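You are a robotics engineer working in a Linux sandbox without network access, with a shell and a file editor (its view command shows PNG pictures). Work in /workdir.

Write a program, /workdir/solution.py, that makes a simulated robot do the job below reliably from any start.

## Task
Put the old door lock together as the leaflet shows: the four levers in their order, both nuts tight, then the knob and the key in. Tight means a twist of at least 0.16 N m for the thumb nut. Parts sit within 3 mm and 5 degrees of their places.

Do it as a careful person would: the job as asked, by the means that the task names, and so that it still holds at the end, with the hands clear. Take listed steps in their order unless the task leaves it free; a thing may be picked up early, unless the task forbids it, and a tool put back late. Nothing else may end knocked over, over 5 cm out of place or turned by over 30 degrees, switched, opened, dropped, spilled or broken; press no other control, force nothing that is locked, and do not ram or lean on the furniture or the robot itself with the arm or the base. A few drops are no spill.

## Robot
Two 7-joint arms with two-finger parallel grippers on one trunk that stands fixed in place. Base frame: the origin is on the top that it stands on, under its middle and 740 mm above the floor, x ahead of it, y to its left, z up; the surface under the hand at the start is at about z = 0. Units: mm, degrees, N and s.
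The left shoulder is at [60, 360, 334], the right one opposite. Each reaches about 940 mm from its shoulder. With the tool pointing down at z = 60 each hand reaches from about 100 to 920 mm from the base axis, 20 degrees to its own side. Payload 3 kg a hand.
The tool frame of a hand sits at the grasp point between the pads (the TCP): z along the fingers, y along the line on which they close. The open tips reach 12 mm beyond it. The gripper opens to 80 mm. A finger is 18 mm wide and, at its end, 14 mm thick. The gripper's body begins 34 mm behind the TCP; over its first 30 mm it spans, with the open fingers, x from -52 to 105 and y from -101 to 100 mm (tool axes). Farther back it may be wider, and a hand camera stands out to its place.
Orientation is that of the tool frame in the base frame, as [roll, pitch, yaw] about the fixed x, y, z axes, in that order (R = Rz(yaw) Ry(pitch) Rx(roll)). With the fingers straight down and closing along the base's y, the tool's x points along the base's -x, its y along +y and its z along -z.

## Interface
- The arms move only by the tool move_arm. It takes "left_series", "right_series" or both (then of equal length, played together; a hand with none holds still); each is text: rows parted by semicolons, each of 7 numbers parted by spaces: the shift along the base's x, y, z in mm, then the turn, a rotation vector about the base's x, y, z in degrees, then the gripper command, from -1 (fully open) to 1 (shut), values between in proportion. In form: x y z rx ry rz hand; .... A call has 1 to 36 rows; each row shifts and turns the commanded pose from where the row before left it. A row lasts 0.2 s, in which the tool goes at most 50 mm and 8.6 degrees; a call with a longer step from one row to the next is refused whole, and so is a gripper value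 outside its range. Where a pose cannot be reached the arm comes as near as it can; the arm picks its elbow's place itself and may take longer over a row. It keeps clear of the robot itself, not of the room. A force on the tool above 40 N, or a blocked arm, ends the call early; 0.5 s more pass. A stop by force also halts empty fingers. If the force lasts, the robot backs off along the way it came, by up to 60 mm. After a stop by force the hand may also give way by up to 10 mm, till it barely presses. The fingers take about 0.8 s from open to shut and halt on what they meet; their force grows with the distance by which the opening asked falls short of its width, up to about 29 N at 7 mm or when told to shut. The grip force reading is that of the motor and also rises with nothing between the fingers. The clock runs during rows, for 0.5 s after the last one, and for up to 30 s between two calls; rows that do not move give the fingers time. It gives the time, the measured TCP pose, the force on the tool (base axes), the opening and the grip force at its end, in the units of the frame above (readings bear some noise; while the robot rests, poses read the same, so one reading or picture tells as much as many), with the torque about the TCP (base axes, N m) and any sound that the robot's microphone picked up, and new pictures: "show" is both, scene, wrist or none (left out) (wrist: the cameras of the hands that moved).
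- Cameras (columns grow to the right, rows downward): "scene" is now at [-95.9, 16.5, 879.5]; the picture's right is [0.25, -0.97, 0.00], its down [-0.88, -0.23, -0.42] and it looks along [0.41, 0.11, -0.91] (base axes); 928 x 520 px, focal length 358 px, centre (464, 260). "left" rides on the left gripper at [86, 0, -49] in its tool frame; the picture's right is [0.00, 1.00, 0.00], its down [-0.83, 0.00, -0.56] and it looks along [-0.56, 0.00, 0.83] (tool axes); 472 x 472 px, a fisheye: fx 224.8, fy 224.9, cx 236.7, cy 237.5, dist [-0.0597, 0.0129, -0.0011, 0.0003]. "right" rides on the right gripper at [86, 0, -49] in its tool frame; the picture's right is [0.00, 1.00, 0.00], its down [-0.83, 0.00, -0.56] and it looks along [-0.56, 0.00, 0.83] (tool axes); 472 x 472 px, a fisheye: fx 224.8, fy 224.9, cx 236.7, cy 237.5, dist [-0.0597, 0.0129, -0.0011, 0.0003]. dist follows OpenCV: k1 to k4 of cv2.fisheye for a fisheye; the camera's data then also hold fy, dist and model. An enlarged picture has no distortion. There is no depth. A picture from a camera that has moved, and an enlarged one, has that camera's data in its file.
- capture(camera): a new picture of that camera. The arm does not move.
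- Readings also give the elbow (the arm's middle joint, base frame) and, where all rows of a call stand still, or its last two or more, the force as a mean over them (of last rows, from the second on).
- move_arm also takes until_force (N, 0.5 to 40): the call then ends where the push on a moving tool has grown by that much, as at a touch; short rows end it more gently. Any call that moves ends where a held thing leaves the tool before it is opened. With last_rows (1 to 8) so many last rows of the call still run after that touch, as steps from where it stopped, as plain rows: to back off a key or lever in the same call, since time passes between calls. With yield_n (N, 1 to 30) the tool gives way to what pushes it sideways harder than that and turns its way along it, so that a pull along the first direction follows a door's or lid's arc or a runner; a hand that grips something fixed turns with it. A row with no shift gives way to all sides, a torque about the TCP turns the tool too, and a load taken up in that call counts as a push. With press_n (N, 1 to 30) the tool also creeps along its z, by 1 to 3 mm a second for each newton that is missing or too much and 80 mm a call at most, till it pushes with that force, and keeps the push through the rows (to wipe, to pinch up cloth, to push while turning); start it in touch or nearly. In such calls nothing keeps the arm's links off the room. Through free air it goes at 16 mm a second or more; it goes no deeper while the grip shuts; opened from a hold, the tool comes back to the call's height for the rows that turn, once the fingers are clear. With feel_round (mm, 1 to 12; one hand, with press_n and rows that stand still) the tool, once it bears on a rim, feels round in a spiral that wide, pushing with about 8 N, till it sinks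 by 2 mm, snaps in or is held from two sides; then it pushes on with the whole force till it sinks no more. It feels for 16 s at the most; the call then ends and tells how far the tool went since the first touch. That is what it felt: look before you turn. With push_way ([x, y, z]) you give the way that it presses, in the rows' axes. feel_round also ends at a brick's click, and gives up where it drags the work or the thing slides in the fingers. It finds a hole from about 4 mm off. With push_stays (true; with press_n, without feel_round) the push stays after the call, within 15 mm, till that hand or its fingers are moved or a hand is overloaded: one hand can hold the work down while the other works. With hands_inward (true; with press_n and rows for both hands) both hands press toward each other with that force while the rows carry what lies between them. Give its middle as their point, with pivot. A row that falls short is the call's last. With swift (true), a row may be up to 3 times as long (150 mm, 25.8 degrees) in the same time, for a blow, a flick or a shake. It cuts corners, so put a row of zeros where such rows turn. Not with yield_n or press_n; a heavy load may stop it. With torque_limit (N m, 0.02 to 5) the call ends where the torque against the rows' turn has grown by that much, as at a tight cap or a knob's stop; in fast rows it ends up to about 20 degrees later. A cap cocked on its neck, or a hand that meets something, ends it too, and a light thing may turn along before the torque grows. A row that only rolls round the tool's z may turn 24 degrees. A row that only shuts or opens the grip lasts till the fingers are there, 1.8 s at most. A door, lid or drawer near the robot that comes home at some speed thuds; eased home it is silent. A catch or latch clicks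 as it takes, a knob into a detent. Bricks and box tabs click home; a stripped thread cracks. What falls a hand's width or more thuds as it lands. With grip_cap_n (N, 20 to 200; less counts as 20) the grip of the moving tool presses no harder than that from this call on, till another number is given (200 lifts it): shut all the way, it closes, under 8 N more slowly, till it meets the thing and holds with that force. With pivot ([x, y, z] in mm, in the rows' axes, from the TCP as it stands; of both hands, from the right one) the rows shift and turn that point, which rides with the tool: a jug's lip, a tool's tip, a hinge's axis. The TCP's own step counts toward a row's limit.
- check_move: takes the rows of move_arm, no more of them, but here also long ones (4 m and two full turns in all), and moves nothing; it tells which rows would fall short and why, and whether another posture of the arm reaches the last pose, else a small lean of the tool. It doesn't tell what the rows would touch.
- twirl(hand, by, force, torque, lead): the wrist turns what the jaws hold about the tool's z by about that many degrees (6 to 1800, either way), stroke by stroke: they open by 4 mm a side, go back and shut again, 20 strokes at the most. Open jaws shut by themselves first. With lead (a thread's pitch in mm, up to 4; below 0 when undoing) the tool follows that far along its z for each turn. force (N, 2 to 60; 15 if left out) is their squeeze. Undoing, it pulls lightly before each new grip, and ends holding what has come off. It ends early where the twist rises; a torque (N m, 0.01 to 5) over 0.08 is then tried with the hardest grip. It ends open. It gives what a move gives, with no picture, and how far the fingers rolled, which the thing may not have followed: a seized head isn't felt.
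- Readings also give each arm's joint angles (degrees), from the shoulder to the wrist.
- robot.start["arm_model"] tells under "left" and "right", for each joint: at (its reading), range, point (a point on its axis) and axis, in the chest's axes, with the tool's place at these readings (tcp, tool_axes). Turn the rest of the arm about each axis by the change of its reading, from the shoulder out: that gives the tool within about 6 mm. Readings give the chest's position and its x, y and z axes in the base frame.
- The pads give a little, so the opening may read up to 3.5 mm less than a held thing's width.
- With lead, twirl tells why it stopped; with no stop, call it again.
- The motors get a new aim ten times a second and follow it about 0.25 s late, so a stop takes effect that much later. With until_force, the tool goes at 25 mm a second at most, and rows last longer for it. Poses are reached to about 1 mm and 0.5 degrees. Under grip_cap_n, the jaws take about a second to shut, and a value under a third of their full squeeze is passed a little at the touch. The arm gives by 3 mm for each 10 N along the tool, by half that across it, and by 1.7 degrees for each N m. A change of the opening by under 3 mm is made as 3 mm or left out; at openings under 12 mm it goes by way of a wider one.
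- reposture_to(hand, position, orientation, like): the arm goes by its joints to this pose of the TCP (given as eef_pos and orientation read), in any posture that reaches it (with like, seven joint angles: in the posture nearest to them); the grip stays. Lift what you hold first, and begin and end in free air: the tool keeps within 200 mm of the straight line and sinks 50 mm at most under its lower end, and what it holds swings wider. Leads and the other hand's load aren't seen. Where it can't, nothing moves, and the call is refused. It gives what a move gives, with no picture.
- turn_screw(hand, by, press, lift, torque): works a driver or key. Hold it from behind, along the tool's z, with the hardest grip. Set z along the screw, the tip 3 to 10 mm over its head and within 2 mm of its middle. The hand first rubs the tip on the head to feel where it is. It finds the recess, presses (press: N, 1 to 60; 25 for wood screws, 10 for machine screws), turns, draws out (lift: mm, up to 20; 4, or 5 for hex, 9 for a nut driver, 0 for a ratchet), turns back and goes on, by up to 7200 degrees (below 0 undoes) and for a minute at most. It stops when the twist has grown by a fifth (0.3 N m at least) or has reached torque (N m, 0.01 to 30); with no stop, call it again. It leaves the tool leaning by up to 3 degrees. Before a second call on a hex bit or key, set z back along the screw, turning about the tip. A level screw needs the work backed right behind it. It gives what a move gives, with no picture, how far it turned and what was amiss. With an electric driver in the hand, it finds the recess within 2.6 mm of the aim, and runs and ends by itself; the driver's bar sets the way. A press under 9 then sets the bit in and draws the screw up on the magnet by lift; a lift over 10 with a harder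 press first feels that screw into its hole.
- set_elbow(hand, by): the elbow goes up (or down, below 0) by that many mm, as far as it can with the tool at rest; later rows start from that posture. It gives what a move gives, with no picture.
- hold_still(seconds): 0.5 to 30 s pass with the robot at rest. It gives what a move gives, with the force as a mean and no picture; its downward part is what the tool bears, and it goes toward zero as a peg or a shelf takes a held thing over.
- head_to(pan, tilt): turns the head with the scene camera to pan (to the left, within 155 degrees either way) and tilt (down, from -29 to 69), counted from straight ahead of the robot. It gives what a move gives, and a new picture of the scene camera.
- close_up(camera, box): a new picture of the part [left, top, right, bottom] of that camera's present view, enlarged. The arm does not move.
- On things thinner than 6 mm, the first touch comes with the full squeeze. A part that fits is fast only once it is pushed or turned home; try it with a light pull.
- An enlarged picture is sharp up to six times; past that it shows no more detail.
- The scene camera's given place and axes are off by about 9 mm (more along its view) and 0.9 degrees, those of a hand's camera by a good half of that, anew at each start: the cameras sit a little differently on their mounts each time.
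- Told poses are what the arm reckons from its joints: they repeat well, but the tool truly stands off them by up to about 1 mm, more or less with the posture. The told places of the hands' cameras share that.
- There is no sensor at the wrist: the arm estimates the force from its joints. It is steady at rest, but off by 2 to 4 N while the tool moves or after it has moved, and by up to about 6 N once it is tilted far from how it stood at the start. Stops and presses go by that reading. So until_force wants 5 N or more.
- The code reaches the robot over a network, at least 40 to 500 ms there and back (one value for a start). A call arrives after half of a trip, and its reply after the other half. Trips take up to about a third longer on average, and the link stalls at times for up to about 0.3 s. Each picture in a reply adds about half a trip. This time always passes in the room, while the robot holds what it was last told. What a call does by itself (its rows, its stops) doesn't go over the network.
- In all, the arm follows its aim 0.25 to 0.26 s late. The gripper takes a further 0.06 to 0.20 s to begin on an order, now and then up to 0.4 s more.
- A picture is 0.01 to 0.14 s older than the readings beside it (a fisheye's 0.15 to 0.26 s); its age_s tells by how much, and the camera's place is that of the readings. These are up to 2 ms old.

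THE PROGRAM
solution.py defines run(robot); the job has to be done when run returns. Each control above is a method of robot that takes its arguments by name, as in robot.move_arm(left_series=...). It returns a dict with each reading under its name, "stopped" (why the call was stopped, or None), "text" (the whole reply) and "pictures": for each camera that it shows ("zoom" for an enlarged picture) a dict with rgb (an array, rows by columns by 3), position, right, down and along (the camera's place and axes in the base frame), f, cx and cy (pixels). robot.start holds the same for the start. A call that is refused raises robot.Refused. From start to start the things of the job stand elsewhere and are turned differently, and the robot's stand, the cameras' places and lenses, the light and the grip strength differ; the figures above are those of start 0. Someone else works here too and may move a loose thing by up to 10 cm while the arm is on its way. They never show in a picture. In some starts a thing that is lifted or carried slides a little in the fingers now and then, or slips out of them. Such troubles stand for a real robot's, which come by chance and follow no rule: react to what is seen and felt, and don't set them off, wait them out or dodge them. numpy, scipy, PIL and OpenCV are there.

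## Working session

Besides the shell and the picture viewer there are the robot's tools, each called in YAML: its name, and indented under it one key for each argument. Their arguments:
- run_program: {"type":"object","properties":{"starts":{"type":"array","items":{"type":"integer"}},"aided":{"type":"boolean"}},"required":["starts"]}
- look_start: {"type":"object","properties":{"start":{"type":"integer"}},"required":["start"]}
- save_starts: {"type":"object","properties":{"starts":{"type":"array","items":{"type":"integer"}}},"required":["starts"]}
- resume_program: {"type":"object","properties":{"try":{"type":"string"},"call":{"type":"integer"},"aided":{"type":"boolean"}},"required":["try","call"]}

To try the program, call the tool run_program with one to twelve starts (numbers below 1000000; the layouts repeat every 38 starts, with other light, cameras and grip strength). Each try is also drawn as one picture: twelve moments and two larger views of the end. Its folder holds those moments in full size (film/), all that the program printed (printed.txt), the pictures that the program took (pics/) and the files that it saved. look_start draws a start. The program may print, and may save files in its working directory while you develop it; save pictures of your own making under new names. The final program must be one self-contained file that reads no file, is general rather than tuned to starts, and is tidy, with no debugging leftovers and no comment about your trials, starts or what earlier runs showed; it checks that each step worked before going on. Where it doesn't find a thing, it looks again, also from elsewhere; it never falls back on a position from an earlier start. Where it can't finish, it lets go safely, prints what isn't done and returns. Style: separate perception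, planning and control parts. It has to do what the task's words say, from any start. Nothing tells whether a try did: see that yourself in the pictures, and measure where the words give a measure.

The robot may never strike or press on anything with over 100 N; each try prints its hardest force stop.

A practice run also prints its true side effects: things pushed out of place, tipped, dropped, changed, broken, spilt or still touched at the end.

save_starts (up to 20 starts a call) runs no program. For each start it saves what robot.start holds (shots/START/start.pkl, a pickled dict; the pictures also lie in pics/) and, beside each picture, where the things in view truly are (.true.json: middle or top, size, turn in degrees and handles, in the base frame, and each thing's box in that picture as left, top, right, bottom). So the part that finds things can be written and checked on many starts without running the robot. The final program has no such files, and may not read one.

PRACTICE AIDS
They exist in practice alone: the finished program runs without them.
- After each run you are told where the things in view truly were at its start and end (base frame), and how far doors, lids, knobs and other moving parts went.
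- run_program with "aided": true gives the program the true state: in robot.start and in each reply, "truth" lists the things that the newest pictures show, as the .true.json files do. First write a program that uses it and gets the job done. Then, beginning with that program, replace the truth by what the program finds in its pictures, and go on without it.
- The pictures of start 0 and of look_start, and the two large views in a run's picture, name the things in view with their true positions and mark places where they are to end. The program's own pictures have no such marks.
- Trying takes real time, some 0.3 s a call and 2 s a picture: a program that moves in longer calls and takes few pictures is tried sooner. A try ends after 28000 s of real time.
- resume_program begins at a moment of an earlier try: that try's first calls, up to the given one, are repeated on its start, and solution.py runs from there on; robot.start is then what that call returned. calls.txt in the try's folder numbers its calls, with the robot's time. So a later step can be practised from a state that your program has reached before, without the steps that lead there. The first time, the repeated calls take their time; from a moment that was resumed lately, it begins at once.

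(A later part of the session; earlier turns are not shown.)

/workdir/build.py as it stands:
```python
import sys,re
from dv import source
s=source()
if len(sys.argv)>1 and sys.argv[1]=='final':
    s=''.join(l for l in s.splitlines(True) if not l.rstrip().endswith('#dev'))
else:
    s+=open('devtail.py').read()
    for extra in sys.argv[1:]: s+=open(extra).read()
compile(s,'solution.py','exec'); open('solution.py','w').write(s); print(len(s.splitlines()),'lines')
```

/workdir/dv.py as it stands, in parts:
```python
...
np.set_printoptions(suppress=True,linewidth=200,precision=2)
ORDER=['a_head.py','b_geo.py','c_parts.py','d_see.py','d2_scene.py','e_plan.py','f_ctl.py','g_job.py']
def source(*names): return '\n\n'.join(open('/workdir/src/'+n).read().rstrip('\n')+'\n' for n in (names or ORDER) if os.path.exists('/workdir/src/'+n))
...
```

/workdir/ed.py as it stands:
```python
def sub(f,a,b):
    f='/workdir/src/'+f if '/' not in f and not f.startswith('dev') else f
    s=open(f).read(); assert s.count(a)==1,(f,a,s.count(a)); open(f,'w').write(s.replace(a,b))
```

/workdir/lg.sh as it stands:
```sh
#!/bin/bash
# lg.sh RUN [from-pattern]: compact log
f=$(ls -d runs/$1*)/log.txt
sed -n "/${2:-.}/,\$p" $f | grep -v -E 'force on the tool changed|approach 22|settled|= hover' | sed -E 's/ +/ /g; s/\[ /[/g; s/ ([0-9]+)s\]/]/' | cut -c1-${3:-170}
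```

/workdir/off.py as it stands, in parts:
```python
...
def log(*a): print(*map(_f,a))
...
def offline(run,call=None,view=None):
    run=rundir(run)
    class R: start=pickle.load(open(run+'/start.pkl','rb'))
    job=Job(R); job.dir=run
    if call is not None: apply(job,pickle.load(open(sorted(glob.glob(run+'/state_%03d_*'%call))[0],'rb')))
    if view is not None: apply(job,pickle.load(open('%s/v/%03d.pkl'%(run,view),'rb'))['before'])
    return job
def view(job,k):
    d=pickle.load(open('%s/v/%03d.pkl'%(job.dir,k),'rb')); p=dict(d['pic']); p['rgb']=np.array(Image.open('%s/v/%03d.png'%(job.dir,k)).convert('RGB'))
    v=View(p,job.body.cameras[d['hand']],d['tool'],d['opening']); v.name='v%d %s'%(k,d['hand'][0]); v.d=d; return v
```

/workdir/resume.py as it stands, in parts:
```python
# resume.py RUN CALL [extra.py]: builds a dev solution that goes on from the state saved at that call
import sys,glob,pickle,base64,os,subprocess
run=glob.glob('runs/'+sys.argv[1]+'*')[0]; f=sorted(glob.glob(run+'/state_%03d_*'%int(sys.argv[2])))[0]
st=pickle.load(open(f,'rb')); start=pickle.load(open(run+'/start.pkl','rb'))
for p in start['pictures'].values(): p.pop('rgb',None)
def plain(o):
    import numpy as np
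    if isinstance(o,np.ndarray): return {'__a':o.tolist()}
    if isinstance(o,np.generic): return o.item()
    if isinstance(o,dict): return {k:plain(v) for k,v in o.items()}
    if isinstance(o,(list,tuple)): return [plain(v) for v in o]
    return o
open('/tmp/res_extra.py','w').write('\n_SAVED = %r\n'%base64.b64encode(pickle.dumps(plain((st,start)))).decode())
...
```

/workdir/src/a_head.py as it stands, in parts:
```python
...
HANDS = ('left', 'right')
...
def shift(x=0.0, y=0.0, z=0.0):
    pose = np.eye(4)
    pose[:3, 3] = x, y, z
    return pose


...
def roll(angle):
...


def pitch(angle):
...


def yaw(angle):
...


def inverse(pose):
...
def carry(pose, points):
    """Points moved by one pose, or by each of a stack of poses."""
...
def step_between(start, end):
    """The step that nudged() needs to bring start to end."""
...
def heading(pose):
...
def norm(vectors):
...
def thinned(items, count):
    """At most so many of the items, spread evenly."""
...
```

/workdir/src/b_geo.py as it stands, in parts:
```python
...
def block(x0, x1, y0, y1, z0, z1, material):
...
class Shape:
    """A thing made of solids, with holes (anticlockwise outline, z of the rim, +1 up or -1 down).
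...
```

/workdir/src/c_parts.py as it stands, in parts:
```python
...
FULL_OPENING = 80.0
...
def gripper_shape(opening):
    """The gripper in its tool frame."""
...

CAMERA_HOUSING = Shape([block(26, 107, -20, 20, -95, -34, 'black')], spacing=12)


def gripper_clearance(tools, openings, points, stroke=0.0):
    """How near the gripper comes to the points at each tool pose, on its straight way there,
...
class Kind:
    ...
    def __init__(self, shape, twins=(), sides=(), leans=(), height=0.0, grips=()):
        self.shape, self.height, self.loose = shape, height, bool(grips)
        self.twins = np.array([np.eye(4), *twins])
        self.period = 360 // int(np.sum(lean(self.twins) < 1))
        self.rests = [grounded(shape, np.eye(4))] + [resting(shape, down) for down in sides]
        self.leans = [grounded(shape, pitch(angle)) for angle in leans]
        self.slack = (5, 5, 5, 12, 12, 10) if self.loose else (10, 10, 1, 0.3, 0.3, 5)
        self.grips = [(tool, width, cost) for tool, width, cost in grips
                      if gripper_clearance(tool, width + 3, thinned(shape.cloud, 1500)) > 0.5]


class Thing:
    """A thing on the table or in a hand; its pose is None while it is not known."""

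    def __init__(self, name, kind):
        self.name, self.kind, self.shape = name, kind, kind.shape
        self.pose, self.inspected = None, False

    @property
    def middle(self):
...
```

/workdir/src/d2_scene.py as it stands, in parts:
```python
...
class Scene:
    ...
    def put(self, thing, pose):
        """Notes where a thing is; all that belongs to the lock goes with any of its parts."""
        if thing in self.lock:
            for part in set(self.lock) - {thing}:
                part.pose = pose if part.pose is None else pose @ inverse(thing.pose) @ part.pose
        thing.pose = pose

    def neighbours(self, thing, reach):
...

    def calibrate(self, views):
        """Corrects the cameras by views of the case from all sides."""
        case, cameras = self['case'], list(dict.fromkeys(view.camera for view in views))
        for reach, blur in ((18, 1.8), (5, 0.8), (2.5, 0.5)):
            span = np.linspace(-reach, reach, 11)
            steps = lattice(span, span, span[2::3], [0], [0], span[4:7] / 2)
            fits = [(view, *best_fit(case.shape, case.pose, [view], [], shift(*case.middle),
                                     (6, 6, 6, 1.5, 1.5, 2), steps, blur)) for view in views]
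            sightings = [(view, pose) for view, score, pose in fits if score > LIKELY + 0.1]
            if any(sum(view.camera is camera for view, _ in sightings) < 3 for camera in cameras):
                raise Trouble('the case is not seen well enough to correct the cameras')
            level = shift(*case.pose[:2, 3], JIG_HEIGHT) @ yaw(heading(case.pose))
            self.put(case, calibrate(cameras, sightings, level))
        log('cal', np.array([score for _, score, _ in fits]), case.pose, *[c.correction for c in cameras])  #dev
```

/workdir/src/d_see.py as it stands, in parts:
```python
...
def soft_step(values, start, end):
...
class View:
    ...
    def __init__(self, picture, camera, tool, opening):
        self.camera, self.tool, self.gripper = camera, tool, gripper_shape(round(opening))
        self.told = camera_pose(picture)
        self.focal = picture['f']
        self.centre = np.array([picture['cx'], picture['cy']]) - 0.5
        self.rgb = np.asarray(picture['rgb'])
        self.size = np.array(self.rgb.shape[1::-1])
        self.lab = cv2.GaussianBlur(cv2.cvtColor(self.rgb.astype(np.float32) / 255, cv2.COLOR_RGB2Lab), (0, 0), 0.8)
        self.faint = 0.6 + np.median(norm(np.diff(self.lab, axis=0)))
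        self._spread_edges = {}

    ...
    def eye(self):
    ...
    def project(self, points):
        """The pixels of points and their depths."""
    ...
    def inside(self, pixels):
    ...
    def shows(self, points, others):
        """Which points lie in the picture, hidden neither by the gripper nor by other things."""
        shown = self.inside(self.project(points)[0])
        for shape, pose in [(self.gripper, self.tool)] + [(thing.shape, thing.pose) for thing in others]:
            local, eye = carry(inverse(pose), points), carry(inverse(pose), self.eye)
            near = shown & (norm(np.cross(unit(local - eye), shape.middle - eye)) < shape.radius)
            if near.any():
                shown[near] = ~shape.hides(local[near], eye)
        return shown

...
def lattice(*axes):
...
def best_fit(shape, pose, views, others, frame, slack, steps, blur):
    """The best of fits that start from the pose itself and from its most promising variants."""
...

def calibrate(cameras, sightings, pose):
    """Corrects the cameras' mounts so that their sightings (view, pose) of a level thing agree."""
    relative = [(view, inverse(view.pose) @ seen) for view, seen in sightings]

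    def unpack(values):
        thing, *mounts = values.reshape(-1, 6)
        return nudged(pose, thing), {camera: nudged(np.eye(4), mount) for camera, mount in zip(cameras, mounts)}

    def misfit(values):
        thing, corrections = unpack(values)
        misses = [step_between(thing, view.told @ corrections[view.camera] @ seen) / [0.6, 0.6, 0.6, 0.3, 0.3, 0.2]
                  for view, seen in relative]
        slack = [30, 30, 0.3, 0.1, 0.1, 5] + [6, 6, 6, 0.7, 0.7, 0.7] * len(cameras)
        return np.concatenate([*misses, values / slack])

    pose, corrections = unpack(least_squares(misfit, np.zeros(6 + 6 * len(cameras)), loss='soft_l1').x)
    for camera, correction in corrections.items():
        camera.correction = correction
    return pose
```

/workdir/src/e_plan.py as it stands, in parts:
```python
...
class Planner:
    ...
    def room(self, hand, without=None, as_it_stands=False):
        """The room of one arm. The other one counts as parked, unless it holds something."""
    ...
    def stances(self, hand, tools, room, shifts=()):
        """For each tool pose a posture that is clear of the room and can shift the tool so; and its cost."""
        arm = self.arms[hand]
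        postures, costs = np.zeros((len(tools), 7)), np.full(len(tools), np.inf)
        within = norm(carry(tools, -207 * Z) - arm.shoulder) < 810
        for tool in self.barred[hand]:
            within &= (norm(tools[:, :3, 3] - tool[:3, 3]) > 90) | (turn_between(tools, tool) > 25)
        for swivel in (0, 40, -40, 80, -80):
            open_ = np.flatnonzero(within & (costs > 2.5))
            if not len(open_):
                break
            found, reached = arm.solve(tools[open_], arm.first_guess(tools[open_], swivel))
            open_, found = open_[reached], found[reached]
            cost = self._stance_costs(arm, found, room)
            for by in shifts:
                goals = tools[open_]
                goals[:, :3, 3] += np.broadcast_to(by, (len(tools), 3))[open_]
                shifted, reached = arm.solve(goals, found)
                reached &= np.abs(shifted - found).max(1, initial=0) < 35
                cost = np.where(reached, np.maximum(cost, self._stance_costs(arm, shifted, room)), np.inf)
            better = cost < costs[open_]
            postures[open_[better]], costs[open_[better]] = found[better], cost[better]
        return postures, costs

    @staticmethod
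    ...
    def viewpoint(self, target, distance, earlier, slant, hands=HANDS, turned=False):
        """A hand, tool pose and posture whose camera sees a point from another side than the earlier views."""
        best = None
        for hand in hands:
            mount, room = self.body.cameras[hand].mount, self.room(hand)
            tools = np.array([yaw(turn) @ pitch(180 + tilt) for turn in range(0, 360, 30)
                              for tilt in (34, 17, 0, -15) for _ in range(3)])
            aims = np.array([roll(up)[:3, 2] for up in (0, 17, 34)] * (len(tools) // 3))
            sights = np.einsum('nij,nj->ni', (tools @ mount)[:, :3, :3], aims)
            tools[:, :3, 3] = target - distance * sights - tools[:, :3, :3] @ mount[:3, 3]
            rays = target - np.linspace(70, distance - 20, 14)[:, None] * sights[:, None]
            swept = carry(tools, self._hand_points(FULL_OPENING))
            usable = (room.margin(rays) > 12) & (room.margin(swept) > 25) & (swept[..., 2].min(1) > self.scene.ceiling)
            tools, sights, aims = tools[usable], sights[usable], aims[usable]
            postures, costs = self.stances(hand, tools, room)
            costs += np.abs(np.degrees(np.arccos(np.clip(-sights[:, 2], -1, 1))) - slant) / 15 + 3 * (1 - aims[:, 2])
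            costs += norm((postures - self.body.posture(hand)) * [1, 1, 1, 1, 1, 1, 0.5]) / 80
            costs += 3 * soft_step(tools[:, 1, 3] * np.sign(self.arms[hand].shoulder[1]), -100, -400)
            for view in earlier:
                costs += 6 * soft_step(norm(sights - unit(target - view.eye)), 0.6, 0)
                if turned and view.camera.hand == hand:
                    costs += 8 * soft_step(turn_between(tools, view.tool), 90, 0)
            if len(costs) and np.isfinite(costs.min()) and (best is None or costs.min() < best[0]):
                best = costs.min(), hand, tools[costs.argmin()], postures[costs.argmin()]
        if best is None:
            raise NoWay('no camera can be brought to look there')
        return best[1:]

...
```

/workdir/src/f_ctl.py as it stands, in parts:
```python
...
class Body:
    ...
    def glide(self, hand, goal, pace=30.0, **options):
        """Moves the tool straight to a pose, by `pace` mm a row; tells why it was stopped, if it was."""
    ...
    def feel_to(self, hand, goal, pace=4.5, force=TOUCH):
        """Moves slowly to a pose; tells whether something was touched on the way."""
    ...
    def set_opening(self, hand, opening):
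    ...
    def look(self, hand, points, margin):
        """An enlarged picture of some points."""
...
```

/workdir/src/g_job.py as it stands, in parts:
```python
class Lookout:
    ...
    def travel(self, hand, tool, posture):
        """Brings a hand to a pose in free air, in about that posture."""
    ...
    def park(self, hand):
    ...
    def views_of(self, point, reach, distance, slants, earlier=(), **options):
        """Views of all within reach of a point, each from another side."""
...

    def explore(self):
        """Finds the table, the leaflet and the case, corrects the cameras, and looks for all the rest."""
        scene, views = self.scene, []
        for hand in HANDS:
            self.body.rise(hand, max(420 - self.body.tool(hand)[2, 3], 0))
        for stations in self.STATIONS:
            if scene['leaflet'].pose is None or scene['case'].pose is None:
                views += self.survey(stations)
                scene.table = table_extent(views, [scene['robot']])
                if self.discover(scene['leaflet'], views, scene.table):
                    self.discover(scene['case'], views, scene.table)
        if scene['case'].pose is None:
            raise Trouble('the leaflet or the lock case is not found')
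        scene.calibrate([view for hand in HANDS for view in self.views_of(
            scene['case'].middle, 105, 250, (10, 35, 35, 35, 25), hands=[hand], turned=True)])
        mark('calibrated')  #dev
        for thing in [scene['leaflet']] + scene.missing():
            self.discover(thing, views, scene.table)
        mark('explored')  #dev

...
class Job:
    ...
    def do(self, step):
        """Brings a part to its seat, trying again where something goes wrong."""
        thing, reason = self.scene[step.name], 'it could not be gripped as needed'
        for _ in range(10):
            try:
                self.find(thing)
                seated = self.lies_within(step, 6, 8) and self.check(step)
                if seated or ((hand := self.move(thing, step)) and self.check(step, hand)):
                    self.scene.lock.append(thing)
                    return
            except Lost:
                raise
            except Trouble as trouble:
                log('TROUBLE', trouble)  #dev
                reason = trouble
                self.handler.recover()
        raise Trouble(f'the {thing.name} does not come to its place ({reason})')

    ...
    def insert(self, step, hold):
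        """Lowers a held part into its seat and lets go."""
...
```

View /tmp/a.png

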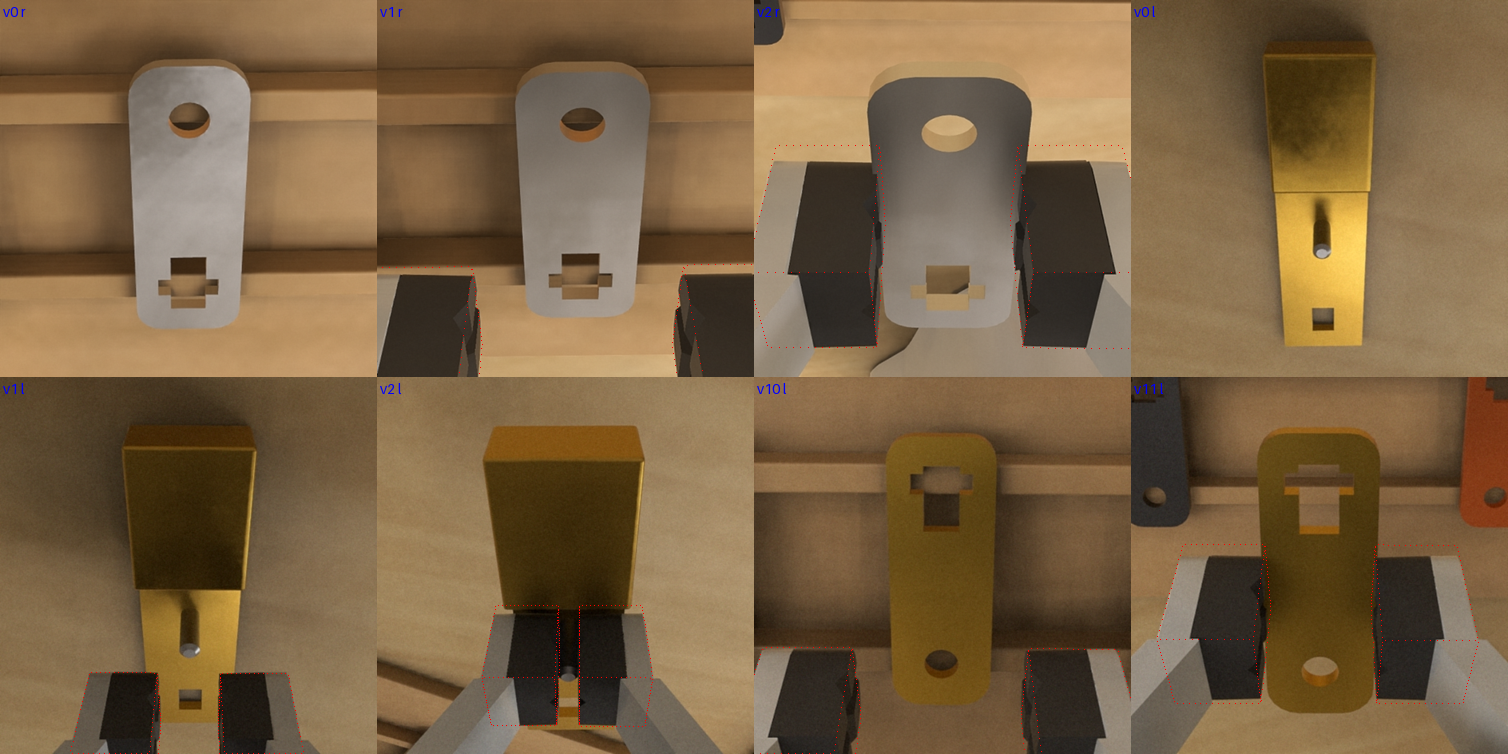

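```bash
cd /workdir; cat > /tmp/f2.py <<'E'
import sys; sys.path.insert(0,'/workdir')
from off import *
from scipy.optimize import minimize
def tips(opening,p):
    x,i,o,z0,z1=p
    return Shape([block(-x,x,s*(opening/2+i),s*(opening/2+o),z0,z1,'black') for s in (1,-1)],spacing=1.0)
ims=[]
for run,k,dy in (('021',2,-1.5),('018',2,-.1),('018',11,0),('021',1,-1.4)):
    job=offline(run,view=k); v=view(job,k); o=v.d['opening']
    # horizontal edges along the middle of each pad, vertical ones across: print the strongest edges as tool coordinates
    for s in (1,-1):
        zs=np.arange(-12,16,0.1); pts=np.column_stack([np.full(len(zs),8.8),np.full(len(zs),dy+s*(o/2+6)),zs])
        def prof(pts):
            px=v.project(carry(v.tool,pts))[0].astype(np.float32); ok=v.inside(px)
            l=cv2.remap(v.lab,px[None,:,0],px[None,:,1],cv2.INTER_LINEAR)[0]; g=norm(l[2:]-l[:-2])*ok[1:-1]
            i=[j for j in range(1,len(g)-1) if g[j]>g[j-1] and g[j]>=g[j+1] and g[j]>1.0]
            return [j+1 for j in i]
        a=zs[prof(pts)]
        xs=np.arange(-14,6,0.1); b=xs[prof(np.column_stack([xs,np.full(len(xs),dy+s*(o/2+6)),np.full(len(xs),-6.5)]))]
        ys=np.arange(-3,20,0.1); c=ys[prof(np.column_stack([np.full(len(ys),8.8),dy+s*(o/2+ys),np.full(len(ys),6)]))]
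        print(run,k,s,'z',a,'x',b,'y',c)
E
OPENBLAS_NUM_THREADS=1 python3 /tmp/f2.py
```

```text
021 2 1 z [-10.7  -6.7   8.4  11.7] x [-9.1] y [-0.9 -0.4  9.  13.3]
021 2 -1 z [-6.8  8.2] x [-9.3] y [-2.6 -1.9 -0.5  0.   9.3 13.9]
018 2 1 z [-11.4 -10.8  -9.7  -7.6  -6.9  -6.5  -6.1  -5.4  -5.1   1.7   2.3   7.5   8.1  11.2  12.1  14.2] x [-11.8 -11.6 -11.2 -10.7 -10.   -8.5  -6.8  -6.1] y [-2.7 -1.6 -1.  -0.2  4.6  8.2  9.3 14.2]
018 2 -1 z [-10.8  -6.4  -6.   -5.4   5.7   9.3   9.8  10.9  13.2  13.4] x [-9.2 -8.9 -8.5 -6.9] y [-1.8 -1.2 -0.3  0.2  4.4  8.3  9.5 10.3 11.5 14.2 19.2]
018 11 1 z [-11.8 -11.4 -11.1 -10.9  -9.6  -9.1  -8.8  -8.6  -8.1  -7.8  -6.9  -6.1  -5.8  -4.7  -4.3  -3.1  -2.7   1.6   4.2   5.5   7.5   8.1   9.5  11.4] x [-7.4 -5.9] y [-2.6 -2.2 -1.7 -1.4 -0.4  2.2  2.5  3.8  4.1  4.4  4.8  7.   7.6  9.5 12.3 13.3 14.5 15.9 16.3 16.7 17.1 17.5]
018 11 -1 z [-11.5 -10.7  -9.9  -9.6  -9.3  -8.9  -8.4  -8.1  -7.5  -7.1  -6.3  -6.   -5.5  -5.2  -5.   -4.7  -4.4  -2.1  -1.   -0.3  -0.    1.6   3.4   3.8   4.6   5.6   7.7   8.3   9.5] x [-10.3  -7.4   1.8   3.8] y [-2.8 -2.2 -1.1 -0.6  0.2  0.6  1.3  1.7  6.   6.5  8.7  9.5 11.3 14.4 15.1 15.5 16.5 17.3 18.8]
021 1 1 z [ 8.9 10.4 15.1 15.7] x [] y [-1.5 -0.2]
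021 1 -1 z [ 8.6  9.8 14.6 15.1] x [] y [-1.1 -0.1  9.2]
```

```bash
cd /workdir; cat > /tmp/x.py <<'E'

def experiment(job):
    b, L, P = job.body, job.lookout, job.planner
    for hand, y in (('right', -150), ('left', 150)):
        tool = shift(560, y, 90) @ roll(180)
        q, c = P.stances(hand, tool[None], P.room(hand))
        L.travel(hand, tool, q[0])
        for o in (80, 25, 0):
            b.set_opening(hand, o)
            b.look(hand, carry(b.tool(hand), lattice((-10, 10), (-o / 2 - 15, o / 2 + 15), (-8, 12))), 4)
            b.glide(hand, shift(560, y, 17) @ roll(180))
            b.feel_to(hand, shift(560, y, 3) @ roll(180), 0.8, 5)
            log('touch', hand, o, b.tool(hand), b.state[hand + '_contact_force'])
            b.glide(hand, tool)
        if hand == 'right':
            b.set_opening(hand, 25)
            b.loads['right'] = (job.scene['key'], np.eye(4)); b.gaps['right'] = 0
            t2 = shift(560 - 20, y + 190, 150) @ yaw(-90) @ pitch(180 - 80)
            t2 = shift(560, y + 170, 130) @ yaw(90) @ pitch(180 + 75)
            q, c = P.stances('left', t2[None], P.room('left', job.scene['key']))
            log(c, t2)
            if np.isfinite(c[0]):
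                L.travel('left', t2, q[0]); b.look('left', carry(b.tool(hand), np.zeros(3)), 25)
                L.park('left')
            del b.loads['right']
E
python3 resume.py 017 130 /tmp/x.py; grep -n "'key'" runs/017*/log.txt | tail -2; ls runs
```

```text
2162 lines
runs/017_start19 runs/017_start19/state_130_dead_bolt.pkl
002_start1
004_start0
005_start0
006_start16
007_start2
007_start9
008_start0
008_start1
008_start10
008_start11
008_start2
008_start3
008_start4
008_start5
008_start6
008_start7
008_start8
008_start9
009_start19
010_start19
011_start19
012_start0
013_start13
013_start14
013_start18
013_start2
013_start3
013_start31
013_start33
013_start36
013_start5
013_start6
013_start9
014_start0
015_start0
016_start0
017_start19
018_start19
019_start19
020_start19
021_start19
```

resume_program:
  try: "runs/017_start19"
  call: 130
  aided: true

```text
start 19: the program ran to its end; ended at 367 s after 3 calls; force stops 0; side effects: rim lock leaflet is still touched; picture: runs/022_start19/film.png
truly, at the start (base frame, mm): dead bolt middle [499.0, 318.0, 8.0], turned -164.0 degrees; brass lock lever middle [316.0, 447.0, 16.0], turned -17.0 degrees; steel lock lever middle [286.0, 352.0, 16.0], turned -17.0 degrees; copper lock lever middle [331.0, 495.0, 16.0], turned -17.0 degrees; black lock lever middle [301.0, 399.0, 16.0], turned -17.0 degrees; latch bolt middle [172.0, 2.0, 6.0], turned 137.0 degrees; brass follower middle [255.0, 15.0, 11.0], turned 19.0 degrees; lock cover middle [136.0, -113.0, 9.0], turned -73.0 degrees; white door knob middle [440.0, -149.0, 33.0], turned -43.0 degrees; iron door key middle [418.0, -289.0, 43.0], turned -82.0 degrees; thumb nut middle [303.0, -164.0, 8.0], turned 20.0 degrees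; thumb nut middle [275.0, -253.0, 8.0], turned 50.0 degrees; leaflet middle [620.0, -22.0, 133.0], turned -100.0 degrees; lock case middle [350.0, 50.0, 30.0], turned -90.0 degrees; knob block middle [411.0, -241.0, 13.0], turned -82.0 degrees; lock parts board middle [296.0, 375.0, 8.0], turned -107.0 degrees
truly, at the end (base frame, mm): dead bolt middle [499.0, 318.0, 8.0], turned -164.0 degrees; brass lock lever middle [316.0, 447.0, 16.0], turned -17.0 degrees; steel lock lever middle [286.0, 352.0, 16.0], turned -17.0 degrees; copper lock lever middle [331.0, 495.0, 16.0], turned -17.0 degrees; black lock lever middle [301.0, 399.0, 16.0], turned -17.0 degrees; latch bolt middle [172.0, 2.0, 6.0], turned 137.0 degrees; brass follower middle [255.0, 15.0, 11.0], turned 19.0 degrees; lock cover middle [136.0, -113.0, 9.0], turned -73.0 degrees; white door knob middle [440.0, -149.0, 33.0], turned -43.0 degrees; iron door key middle [418.0, -289.0, 43.0], turned -82.0 degrees; thumb nut middle [303.0, -164.0, 8.0], turned 20.0 degrees; thumb nut middle [275.0, -253.0, 8.0], turned 50.0 degrees; leaflet middle [652.0, -62.0, 148.0], turned -101.0 degrees; lock case middle [350.0, 50.0, 30.0], turned -90.0 degrees; knob block middle [411.0, -241.0, 13.0], turned -82.0 degrees
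~~~~~~~^^^^^^^^^^^^^^^^^
  File "solution.py", line 2144, in experiment
    L.travel(hand, tool, q[0])
    ~~~~~~~~^^^^^^^^^^^^^^^^^^
  File "solution.py", line 1627, in travel
    self._follow_route(hand, tool, self.body.arms[hand].solve(tool[None], posture)[0][0])
    ~~~~~~~~~~~~~~~~~~^^^^^^^^^^^^^^^^^^^^^^^^^^^^^^^^^^^^^^^^^^^^^^^^^^^^^^^^^^^^^^^^^^^
  File "solution.py", line 1639, in _follow_route
    self.body.swing(hand, self.body.arms[hand].chain(stop)[0][0], stop)
    ~~~~~~~~~~~~~~~^^^^^^^^^^^^^^^^^^^^^^^^^^^^^^^^^^^^^^^^^^^^^^^^^^^^
  File "solution.py", line 1600, in swing
    raise NoWay(f'the {hand} arm did not get through')
<run_path>.NoWay: the right arm did not get through
```

```bash
cd /workdir; cat > /tmp/x.py <<'E'

def experiment(job):
    b, L, P = job.body, job.lookout, job.planner
    for hand, x, y in (('right', 430, 215), ('left', 440, 215)):
        tool = shift(x, y, 90) @ roll(180)
        q, c = P.stances(hand, tool[None], P.room(hand)); log(c)
        if not np.isfinite(c[0]): continue
        L.travel(hand, tool, q[0])
        for o in (80, 25, 0):
            b.set_opening(hand, o)
            b.look(hand, carry(b.tool(hand), lattice((-10, 10), (-o / 2 - 15, o / 2 + 15), (-8, 12))), 4)
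            b.glide(hand, shift(x, y, 17) @ roll(180))
            b.feel_to(hand, shift(x, y, 3) @ roll(180), 0.8, 5)
            log('touch', hand, o, b.tool(hand), b.state[hand + '_contact_force'])
            if o == 25: b.look(hand, carry(b.tool(hand), lattice((-10, 10), (-o / 2 - 15, o / 2 + 15), (-8, 12))), 4)
            b.glide(hand, tool)
        if hand == 'right':
            b.set_opening(hand, 25); b.glide(hand, shift(350, 200, 250) @ yaw(0) @ roll(180))
            b.loads['right'] = (job.scene['key'], np.eye(4)); b.gaps['right'] = 0; job.scene['key'].pose = shift(0, 0, -500)
            t2 = shift(350, 370, 300) @ yaw(90) @ pitch(180 + 75)
            q, c = P.stances('left', t2[None], P.room('left', job.scene['key']))
            log(c, t2)
            if np.isfinite(c[0]):
                L.travel('left', t2, q[0]); b.look('left', carry(b.tool(hand), np.zeros(3)), 25)
                L.park('left')
            del b.loads['right']; job.scene['key'].pose = None
E
python3 resume.py 017 130 /tmp/x.py
```

```text
2163 lines
runs/017_start19 runs/017_start19/state_130_dead_bolt.pkl
```

resume_program:
  try: "runs/017_start19"
  call: 130
  aided: true

```text
start 19: the program ran to its end; ended at 425 s after 42 calls; force stops 0; side effects: none; picture: runs/023_start19/film.png
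truly, at the start (base frame, mm): dead bolt middle [499.0, 318.0, 8.0], turned -164.0 degrees; brass lock lever middle [316.0, 447.0, 16.0], turned -17.0 degrees; steel lock lever middle [286.0, 352.0, 16.0], turned -17.0 degrees; copper lock lever middle [331.0, 495.0, 16.0], turned -17.0 degrees; black lock lever middle [301.0, 399.0, 16.0], turned -17.0 degrees; latch bolt middle [172.0, 2.0, 6.0], turned 137.0 degrees; brass follower middle [255.0, 15.0, 11.0], turned 19.0 degrees; lock cover middle [136.0, -113.0, 9.0], turned -73.0 degrees; white door knob middle [440.0, -149.0, 33.0], turned -43.0 degrees; iron door key middle [418.0, -289.0, 43.0], turned -82.0 degrees; thumb nut middle [303.0, -164.0, 8.0], turned 20.0 degrees; thumb nut middle [275.0, -253.0, 8.0], turned 50.0 degrees; leaflet middle [620.0, -22.0, 133.0], turned -100.0 degrees; lock case middle [350.0, 50.0, 30.0], turned -90.0 degrees; knob block middle [411.0, -241.0, 13.0], turned -82.0 degrees; lock parts board middle [296.0, 375.0, 8.0], turned -107.0 degrees
truly, at the end (base frame, mm): dead bolt middle [499.0, 318.0, 8.0], turned -164.0 degrees; brass lock lever middle [316.0, 447.0, 16.0], turned -17.0 degrees; steel lock lever middle [286.0, 352.0, 16.0], turned -17.0 degrees; copper lock lever middle [331.0, 495.0, 16.0], turned -17.0 degrees; black lock lever middle [301.0, 399.0, 16.0], turned -17.0 degrees; latch bolt middle [172.0, 2.0, 6.0], turned 137.0 degrees; brass follower middle [255.0, 15.0, 11.0], turned 19.0 degrees; lock cover middle [136.0, -113.0, 9.0], turned -73.0 degrees; white door knob middle [440.0, -149.0, 33.0], turned -43.0 degrees; iron door key middle [418.0, -289.0, 43.0], turned -82.0 degrees; thumb nut middle [303.0, -164.0, 8.0], turned 20.0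 degrees; thumb nut middle [275.0, -253.0, 8.0], turned 50.0 degrees; lock case middle [350.0, 50.0, 30.0], turned -90.0 degrees; lock parts board middle [296.0, 375.0, 8.0], turned -107.0 degrees; leaflet middle [620.0, -22.0, 133.0], turned -100.0 degrees
```

```bash
cd /workdir; ./lg.sh 023; python3 sv.py 023 0-$(($(ls runs/023*/v/*.png | wc -l)-1)) 5 0.65 plain
```

```text
[130 v0] [0.]
[136 v1] touch right 80 <429.3 215.6 11.9 | 180.0 0.1 0.1> [-1.3, 0.3, 1.1]
[141 v2] touch right 25 <430.1 215.4 11.8 | -180.0 -0.2 -0.4> [-1.1, -0.3, 1.8]
[147 v4] touch right 0 <429.5 214.5 11.9 | 180.0 -0.3 0.2> [-0.7, -1.0, 1.9]
[150 v4] [0.6] <350.0 370.0 300.0 | -180.0 -75.0 -90.0>
[153 v5] [0.]
[160 v6] touch left 80 <440.5 215.5 12.1 | -180.0 0.0 0.0> [0.8, -0.1, 0.0]
[165 v7] touch left 25 <440.3 214.5 12.3 | 180.0 0.0 0.0> [-0.4, -0.3, 1.0]
[171 v9] touch left 0 <440.0 215.2 12.4 | -179.9 0.1 0.0> [-0.2, 0.2, 1.1]
[172 v9] ===== end
```

View /tmp/a.png

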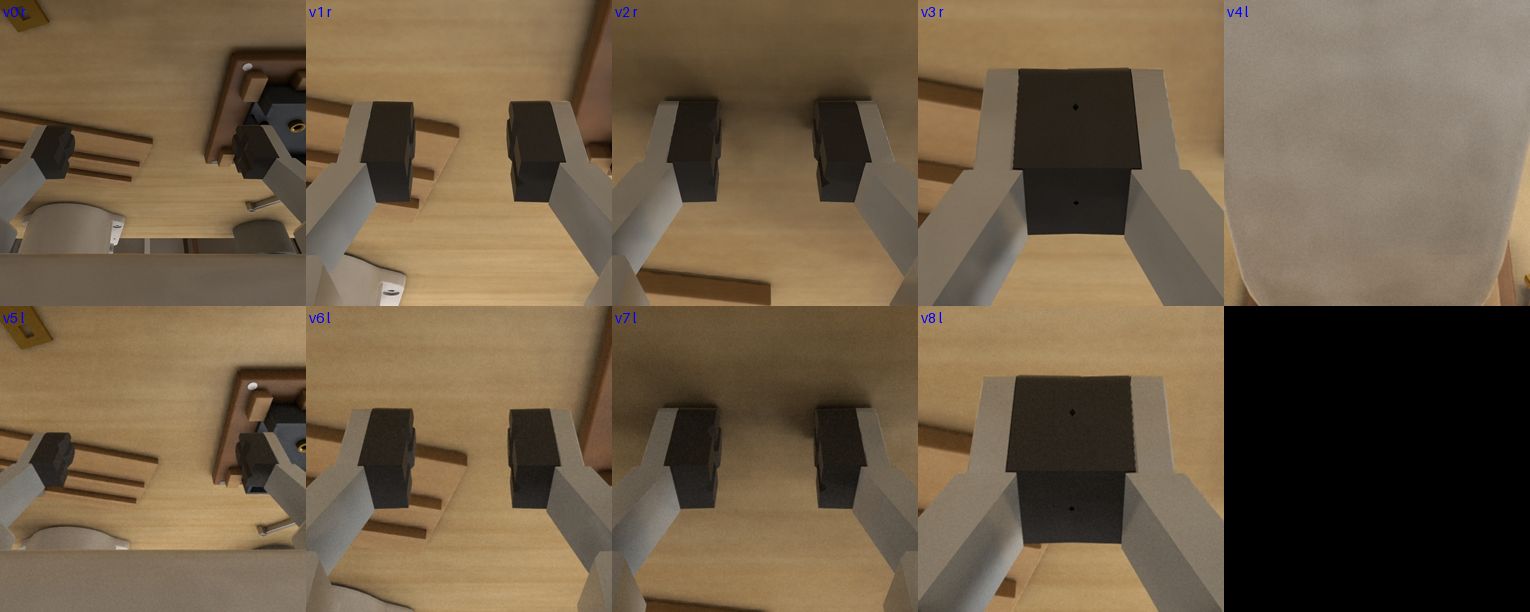

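```bash
cd /workdir; cat > /tmp/e.py <<'E'
import sys; sys.path.insert(0,'/workdir')
from ed import sub
sub('c_parts.py','''CAMERA_HOUSING = Shape([block(26, 107, -20, 20, -95, -34, 'black')], spacing=12)
''','''CAMERA_HOUSING = Shape([block(26, 107, -20, 20, -95, -34, 'black')], spacing=12)
SHUT_PADS = Shape([block(-8.9, 8.9, -9.3, 9.3, -6.6, 8.3, 'black')], spacing=0.8)
''')
sub('c_parts.py','''                      if gripper_clearance(tool, width + 3, thinned(shape.cloud, 1500)) > 0.5]
''','''                      if gripper_clearance(tool, width + 3, thinned(shape.cloud, 1500)) > 0.5]

    def rested(self, pose):
        """The pose made to lie flat on the table or at the usual height, if it all but does."""
        for rest, twin, height in itertools.product(self.rests, self.twins, (0, self.height)):
            flat = yaw(heading(pose @ inverse(rest @ twin))) @ shift(z=height) @ rest @ twin
            flat[:2, 3] += (carry(pose, self.shape.middle) - carry(flat, self.shape.middle))[:2]
            if norm(carry(flat, self.shape.corners) - carry(pose, self.shape.corners)).max() < 2:
                return flat
        return pose
''')
sub('d_see.py',"self.camera, self.tool, self.gripper = camera, tool, gripper_shape(round(opening))","self.camera, self.tool, self.blinds = camera, tool, [(gripper_shape(round(opening)), tool)]")
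sub('d_see.py',"in [(self.gripper, self.tool)] + [","in self.blinds + [")
sub('d_see.py','''def calibrate(cameras, sightings, pose):
    """Corrects the cameras' mounts so that their sightings (view, pose) of a level thing agree."""
''','''def find_pads(view, reach):
    """Where a view shows its own hand's shut pads, in the camera's frame; or None."""
    view.blinds, span = [], np.linspace(-reach, reach, 9)
    score, pose = best_fit(SHUT_PADS, view.tool, [view], [], view.tool, (3, 3, 3, 0.3, 0.3, 0.3),
                           lattice(span, span, span, [0], [0], [0]), 0.8)
    log('pads', score, step_between(np.eye(4), inverse(view.tool) @ pose))  #dev
    return carry(inverse(view.pose), pose[:3, 3]) if score > 0.4 else None


def calibrate(cameras, sightings, pose, pads):
    """Corrects the cameras' mounts so that their sightings (view, pose) of a level thing agree,
    and so that each sees its hand's pads where they are."""
''')
sub('d_see.py','''        slack = [30, 30, 0.3,''','''        misses += [carry(camera.told @ corrections[camera], seen) / [2, 0.3, 2]
                   for camera, seen in zip(cameras, pads) if seen is not None]
        slack = [30, 30, 0.3,''')
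sub('d2_scene.py','''    def calibrate(self, views):
        """Corrects the cameras by views of the case from all sides."""
        case, cameras = self['case'], list(dict.fromkeys(view.camera for view in views))
''','''    def calibrate(self, views, pad_views):
        """Corrects the cameras by views of the case from all sides and one each of its hand's shut pads."""
        case, cameras = self['case'], [view.camera for view in pad_views]
''')
sub('d2_scene.py',"calibrate(cameras, sightings, level))","calibrate(cameras, sightings, level, [find_pads(view, reach / 2) for view in pad_views]))")
sub('d2_scene.py',"            thing.pose = pose\n        return score","            thing.pose = thing.kind.rested(pose) if thing.kind.loose else pose\n        return score")
sub('g_job.py','''        scene.calibrate([view for hand in HANDS for view in self.views_of(
            scene['case'].middle, 105, 250, (10, 35, 35, 35, 25), hands=[hand], turned=True)])
''','''        scene.calibrate([view for hand in HANDS for view in self.views_of(
            scene['case'].middle, 105, 250, (10, 35, 35, 35, 25), hands=[hand], turned=True)],
            [self.view_of_pads(hand) for hand in HANDS])
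''')
sub('g_job.py','''    def explore(self):
''','''    def view_of_pads(self, hand):
        self.body.set_opening(hand, 0)
        view = self.body.look(hand, carry(self.body.tool(hand), SHUT_PADS.corners), 12)
        self.body.set_opening(hand, FULL_OPENING)
        return view

    def explore(self):
''')
sub('g_job.py',"            thing.pose = pose\n        return thing.inspected","            thing.pose = thing.kind.rested(pose)\n        return thing.inspected")
sub('e_plan.py',"            costs += 3 * soft_step(tools[:, 1, 3] * np.sign(self.arms[hand].shoulder[1]), -100, -400)\n","")
sub('e_plan.py',"        return postures, costs\n","        return postures, costs + 5 * soft_step(tools[:, 1, 3] * np.sign(arm.shoulder[1]), -120, -400)\n")
sub('g_job.py','''                reason = trouble
''','''                reason, thing.inspected = trouble, False
''')
E
python3 /tmp/e.py; python3 build.py
```

```text
2163 lines
```

run_program:
  starts: [22,27,36,23]
  aided: true

```text
start 22: the program ran to its end; ended at 809 s after 393 calls; force stops 0; side effects: none; picture: runs/024_start22/film.png
truly, at the start (base frame, mm): dead bolt middle [180.0, 62.0, 8.0], turned 129.0 degrees; brass lock lever middle [343.0, 304.0, 16.0], turned -6.0 degrees; steel lock lever middle [332.0, 204.0, 16.0], turned -6.0 degrees; copper lock lever middle [348.0, 353.0, 16.0], turned -6.0 degrees; black lock lever middle [338.0, 254.0, 16.0], turned -6.0 degrees; latch bolt middle [286.0, 188.0, 17.0], turned 111.0 degrees; brass follower middle [447.0, -253.0, 11.0], turned 123.0 degrees; lock cover middle [261.0, -379.0, 9.0], turned -12.0 degrees; white door knob middle [181.0, -73.0, 33.0], turned -136.0 degrees; iron door key middle [447.0,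 -441.0, 43.0], turned -72.0 degrees; thumb nut middle [428.0, -518.0, 8.0], turned 97.0 degrees; thumb nut middle [297.0, -254.0, 8.0], turned 147.0 degrees; knob block middle [433.0, -394.0, 13.0], turned -72.0 degrees; leaflet middle [613.0, -72.0, 133.0], turned -93.0 degrees; lock case middle [350.0, -100.0, 30.0], turned -90.0 degrees; lock parts board middle [337.0, 229.0, 8.0], turned -96.0 degrees
truly, at the end (base frame, mm): dead bolt middle [327.0, -63.0, 24.0], turned -90.0 degrees; brass lock lever middle [328.0, -82.0, 20.0], turned -90.0 degrees; steel lock lever middle [327.0, -81.0, 23.0], turned -91.0 degrees; copper lock lever middle [328.0, -82.0, 25.0], turned -91.0 degrees; black lock lever middle [327.0, -82.0, 28.0], turned -91.0 degrees; latch bolt middle [286.0, 188.0, 17.0], turned 111.0 degrees; brass follower middle [349.0, -141.0, 27.0], turned 91.0 degrees; lock cover middle [261.0, -379.0, 9.0], turned -12.0 degrees; white door knob middle [181.0, -73.0, 33.0], turned -136.0 degrees; iron door key middle [447.0, -441.0, 43.0], turned -72.0 degrees; thumb nut middle [428.0, -518.0, 8.0], turned 97.0 degrees; thumb nut middle [297.0, -254.0, 8.0], turned 147.0 degrees; lock parts board middle [337.0, 229.0, 8.0], turned -96.0 degrees
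^^^^^^^^^^^^^^^^^^^^^^^^^^^^^^^^^^^^^^^^^^^^^^^^^^
  File "solution.py", line 1078, in candidates
    yield search(kind, views, others, area, kind.rests[:1], 5)
          ~~~~~~^^^^^^^^^^^^^^^^^^^^^^^^^^^^^^^^^^^^^^^^^^^^^^
  File "solution.py", line 907, in search
    for pose in polished(kind, poses[k], sources[k], near, others, step)
                ~~~~~~~~^^^^^^^^^^^^^^^^^^^^^^^^^^^^^^^^^^^^^^^^^^^^^^^^
  File "solution.py", line 881, in polished
    pose = poses[sum(rough_ratings(shape, poses, other, step / 3) for other in views).argmax()]
                 ^^^^^^^^^^^^^^^^^^^^^^^^^^^^^^^^^^^^^^^^^^^^^^^^^^^^^^^^^^^^^^^^^^^^^^^^^^^
AttributeError: 'int' object has no attribute 'argmax'

start 27: the program ran to its end; ended at 1009 s after 491 calls; force stops 0; side effects: none; picture: runs/024_start27/film.png
truly, at the start (base frame, mm): dead bolt middle [332.0, 173.0, 26.0], turned 73.0 degrees; brass lock lever middle [396.0, 380.0, 16.0], turned -23.0 degrees; steel lock lever middle [357.0, 287.0, 16.0], turned -23.0 degrees; copper lock lever middle [415.0, 426.0, 16.0], turned -23.0 degrees; black lock lever middle [376.0, 333.0, 16.0], turned -23.0 degrees; latch bolt middle [294.0, 399.0, 11.0], turned 162.0 degrees; brass follower middle [197.0, 14.0, 11.0], turned 120.0 degrees; lock cover middle [179.0, -194.0, 9.0], turned -138.0 degrees; white door knob middle [205.0, -339.0, 33.0], turned -142.0 degrees; iron door key middle [481.0, -317.0, 43.0], turned -101.0 degrees; thumb nut middle [392.0, -263.0, 8.0], turned 171.0 degrees; thumb nut middle [412.0, -175.0, 8.0], turned 73.0 degrees; leaflet middle [634.0, 63.0, 133.0], turned -96.0 degrees; lock parts board middle [368.0, 310.0, 8.0], turned -113.0 degrees; knob block middle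 [490.0, -270.0, 13.0], turned -101.0 degrees; lock case middle [350.0, 0.0, 30.0], turned -90.0 degrees
truly, at the end (base frame, mm): dead bolt middle [328.0, 37.0, 24.0], turned -90.0 degrees; brass lock lever middle [329.0, 19.0, 20.0], turned -90.0 degrees; steel lock lever middle [329.0, 19.0, 23.0], turned -90.0 degrees; copper lock lever middle [328.0, 20.0, 25.0], turned -89.0 degrees; black lock lever middle [329.0, 19.0, 28.0], turned -90.0 degrees; latch bolt middle [374.0, 18.0, 22.0], turned -90.0 degrees; brass follower middle [350.0, -39.0, 27.0], turned 91.0 degrees; lock cover middle [179.0, -194.0, 9.0], turned -138.0 degrees; white door knob middle [205.0, -339.0, 33.0], turned -142.0 degrees; iron door key middle [481.0, -317.0, 43.0], turned -101.0 degrees; thumb nut middle [392.0, -263.0, 8.0], turned 171.0 degrees; thumb nut middle [412.0, -175.0, 8.0], turned 73.0 degrees
Stopped, because the cover does not come to its place (the fingers met something on their way to the cover). Not done: cover, first nut, second nut, knob, key.

start 36: the program ran to its end; ended at 711 s after 366 calls; force stops 0; side effects: none; picture: runs/024_start36/film.png
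truly, at the start (base frame, mm): dead bolt middle [383.0, 334.0, 16.0], turned 142.0 degrees; brass lock lever middle [314.0, 389.0, 16.0], turned 5.0 degrees; steel lock lever middle [324.0, 289.0, 16.0], turned 6.0 degrees; copper lock lever middle [309.0, 439.0, 16.0], turned 6.0 degrees; black lock lever middle [306.0, 353.0, 16.0], turned -31.0 degrees; latch bolt middle [289.0, 196.0, 17.0], turned 40.0 degrees; brass follower middle [206.0, -56.0, 11.0], turned 132.0 degrees; lock cover middle [169.0, -209.0, 9.0], turned 36.0 degrees; white door knob middle [331.0, -219.0, 33.0], turned -14.0 degrees; iron door key middle [463.0, -305.0, 43.0], turned -64.0 degrees; thumb nut middle [482.0, -58.0, 8.0], turned 35.0 degrees; thumb nut middle [294.0, -136.0, 8.0], turned 26.0 degrees; leaflet middle [658.0, 12.0, 133.0], turned -88.0 degrees; lock parts board middle [324.0, 314.0, 8.0], turned -84.0 degrees; knob block middle [442.0, -261.0, 13.0], turned -64.0 degrees; lock case middle [350.0, 0.0, 30.0], turned -90.0 degrees
truly, at the end (base frame, mm): dead bolt middle [329.0, 39.0, 24.0], turned -89.0 degrees; brass lock lever middle [329.0, 20.0, 20.0], turned -91.0 degrees; steel lock lever middle [330.0, 20.0, 23.0], turned -91.0 degrees; copper lock lever middle [329.0, 20.0, 25.0], turned -89.0 degrees; black lock lever middle [305.0, 352.0, 16.0], turned -29.0 degrees; latch bolt middle [288.0, 196.0, 17.0], turned 40.0 degrees; brass follower middle [206.0, -56.0, 11.0], turned 132.0 degrees; lock cover middle [169.0, -209.0, 9.0], turned 36.0 degrees; white door knob middle [331.0, -219.0, 33.0], turned -14.0 degrees; iron door key middle [463.0, -305.0, 43.0], turned -64.0 degrees; thumb nut middle [482.0, -58.0, 8.0], turned 35.0 degrees;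 thumb nut middle [294.0, -136.0, 8.0], turned 26.0 degrees
Stopped, because the black lever does not come to its place (there is no way to grip the black lever). Not done: black lever, follower, latch, cover, first nut, second nut, knob, key.

start 23: the program ran to its end; ended at 923 s after 434 calls; force stops 0; side effects: none; picture: runs/024_start23/film.png
truly, at the start (base frame, mm): dead bolt middle [470.0, 342.0, 13.0], turned 129.0 degrees; brass lock lever middle [367.0, 364.0, 16.0], turned -16.0 degrees; steel lock lever middle [340.0, 268.0, 16.0], turned -16.0 degrees; copper lock lever middle [381.0, 412.0, 16.0], turned -16.0 degrees; black lock lever middle [353.0, 316.0, 16.0], turned -16.0 degrees; latch bolt middle [188.0, 37.0, 6.0], turned -121.0 degrees; brass follower middle [204.0, 221.0, 11.0], turned 152.0 degrees; lock cover middle [252.0, -327.0, 9.0], turned -110.0 degrees; white door knob middle [476.0, -474.0, 33.0], turned -110.0 degrees; iron door key middle [409.0, -329.0, 43.0], turned -84.0 degrees; thumb nut middle [455.0, -166.0, 8.0], turned -60.0 degrees; thumb nut middle [275.0, -183.0, 8.0], turned 55.0 degrees; leaflet middle [603.0, -10.0, 133.0], turned -92.0 degrees; lock case middle [350.0, -50.0, 30.0], turned -90.0 degrees; lock parts board middle [348.0, 292.0, 8.0], turned -106.0 degrees; knob block middle [404.0, -281.0, 13.0], turned -84.0 degrees
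truly, at the end (base frame, mm): dead bolt middle [328.0, -11.0, 24.0], turned -90.0 degrees; brass lock lever middle [327.0, -31.0, 20.0], turned -91.0 degrees; steel lock lever middle [328.0, -30.0, 23.0], turned -90.0 degrees; copper lock lever middle [328.0, -31.0, 25.0], turned -90.0 degrees; black lock lever middle [328.0, -30.0, 28.0], turned -90.0 degrees; latch bolt middle [188.0, 37.0, 6.0], turned -121.0 degrees; brass follower middle [204.0, 221.0, 11.0], turned 152.0 degrees; lock cover middle [252.0, -327.0, 9.0], turned -110.0 degrees; white door knob middle [476.0, -474.0, 33.0], turned -110.0 degrees; iron door key middle [409.0, -329.0, 43.0], turned -84.0 degrees; thumb nut middle [455.0, -166.0, 8.0], turned -60.0 degrees; thumb nut middle [275.0, -183.0, 8.0], turned 55.0 degrees
Stopped, because the follower does not come to its place (the fingers met something on their way to the follower). Not done: follower, latch, cover, first nut, second nut, knob, key.
```

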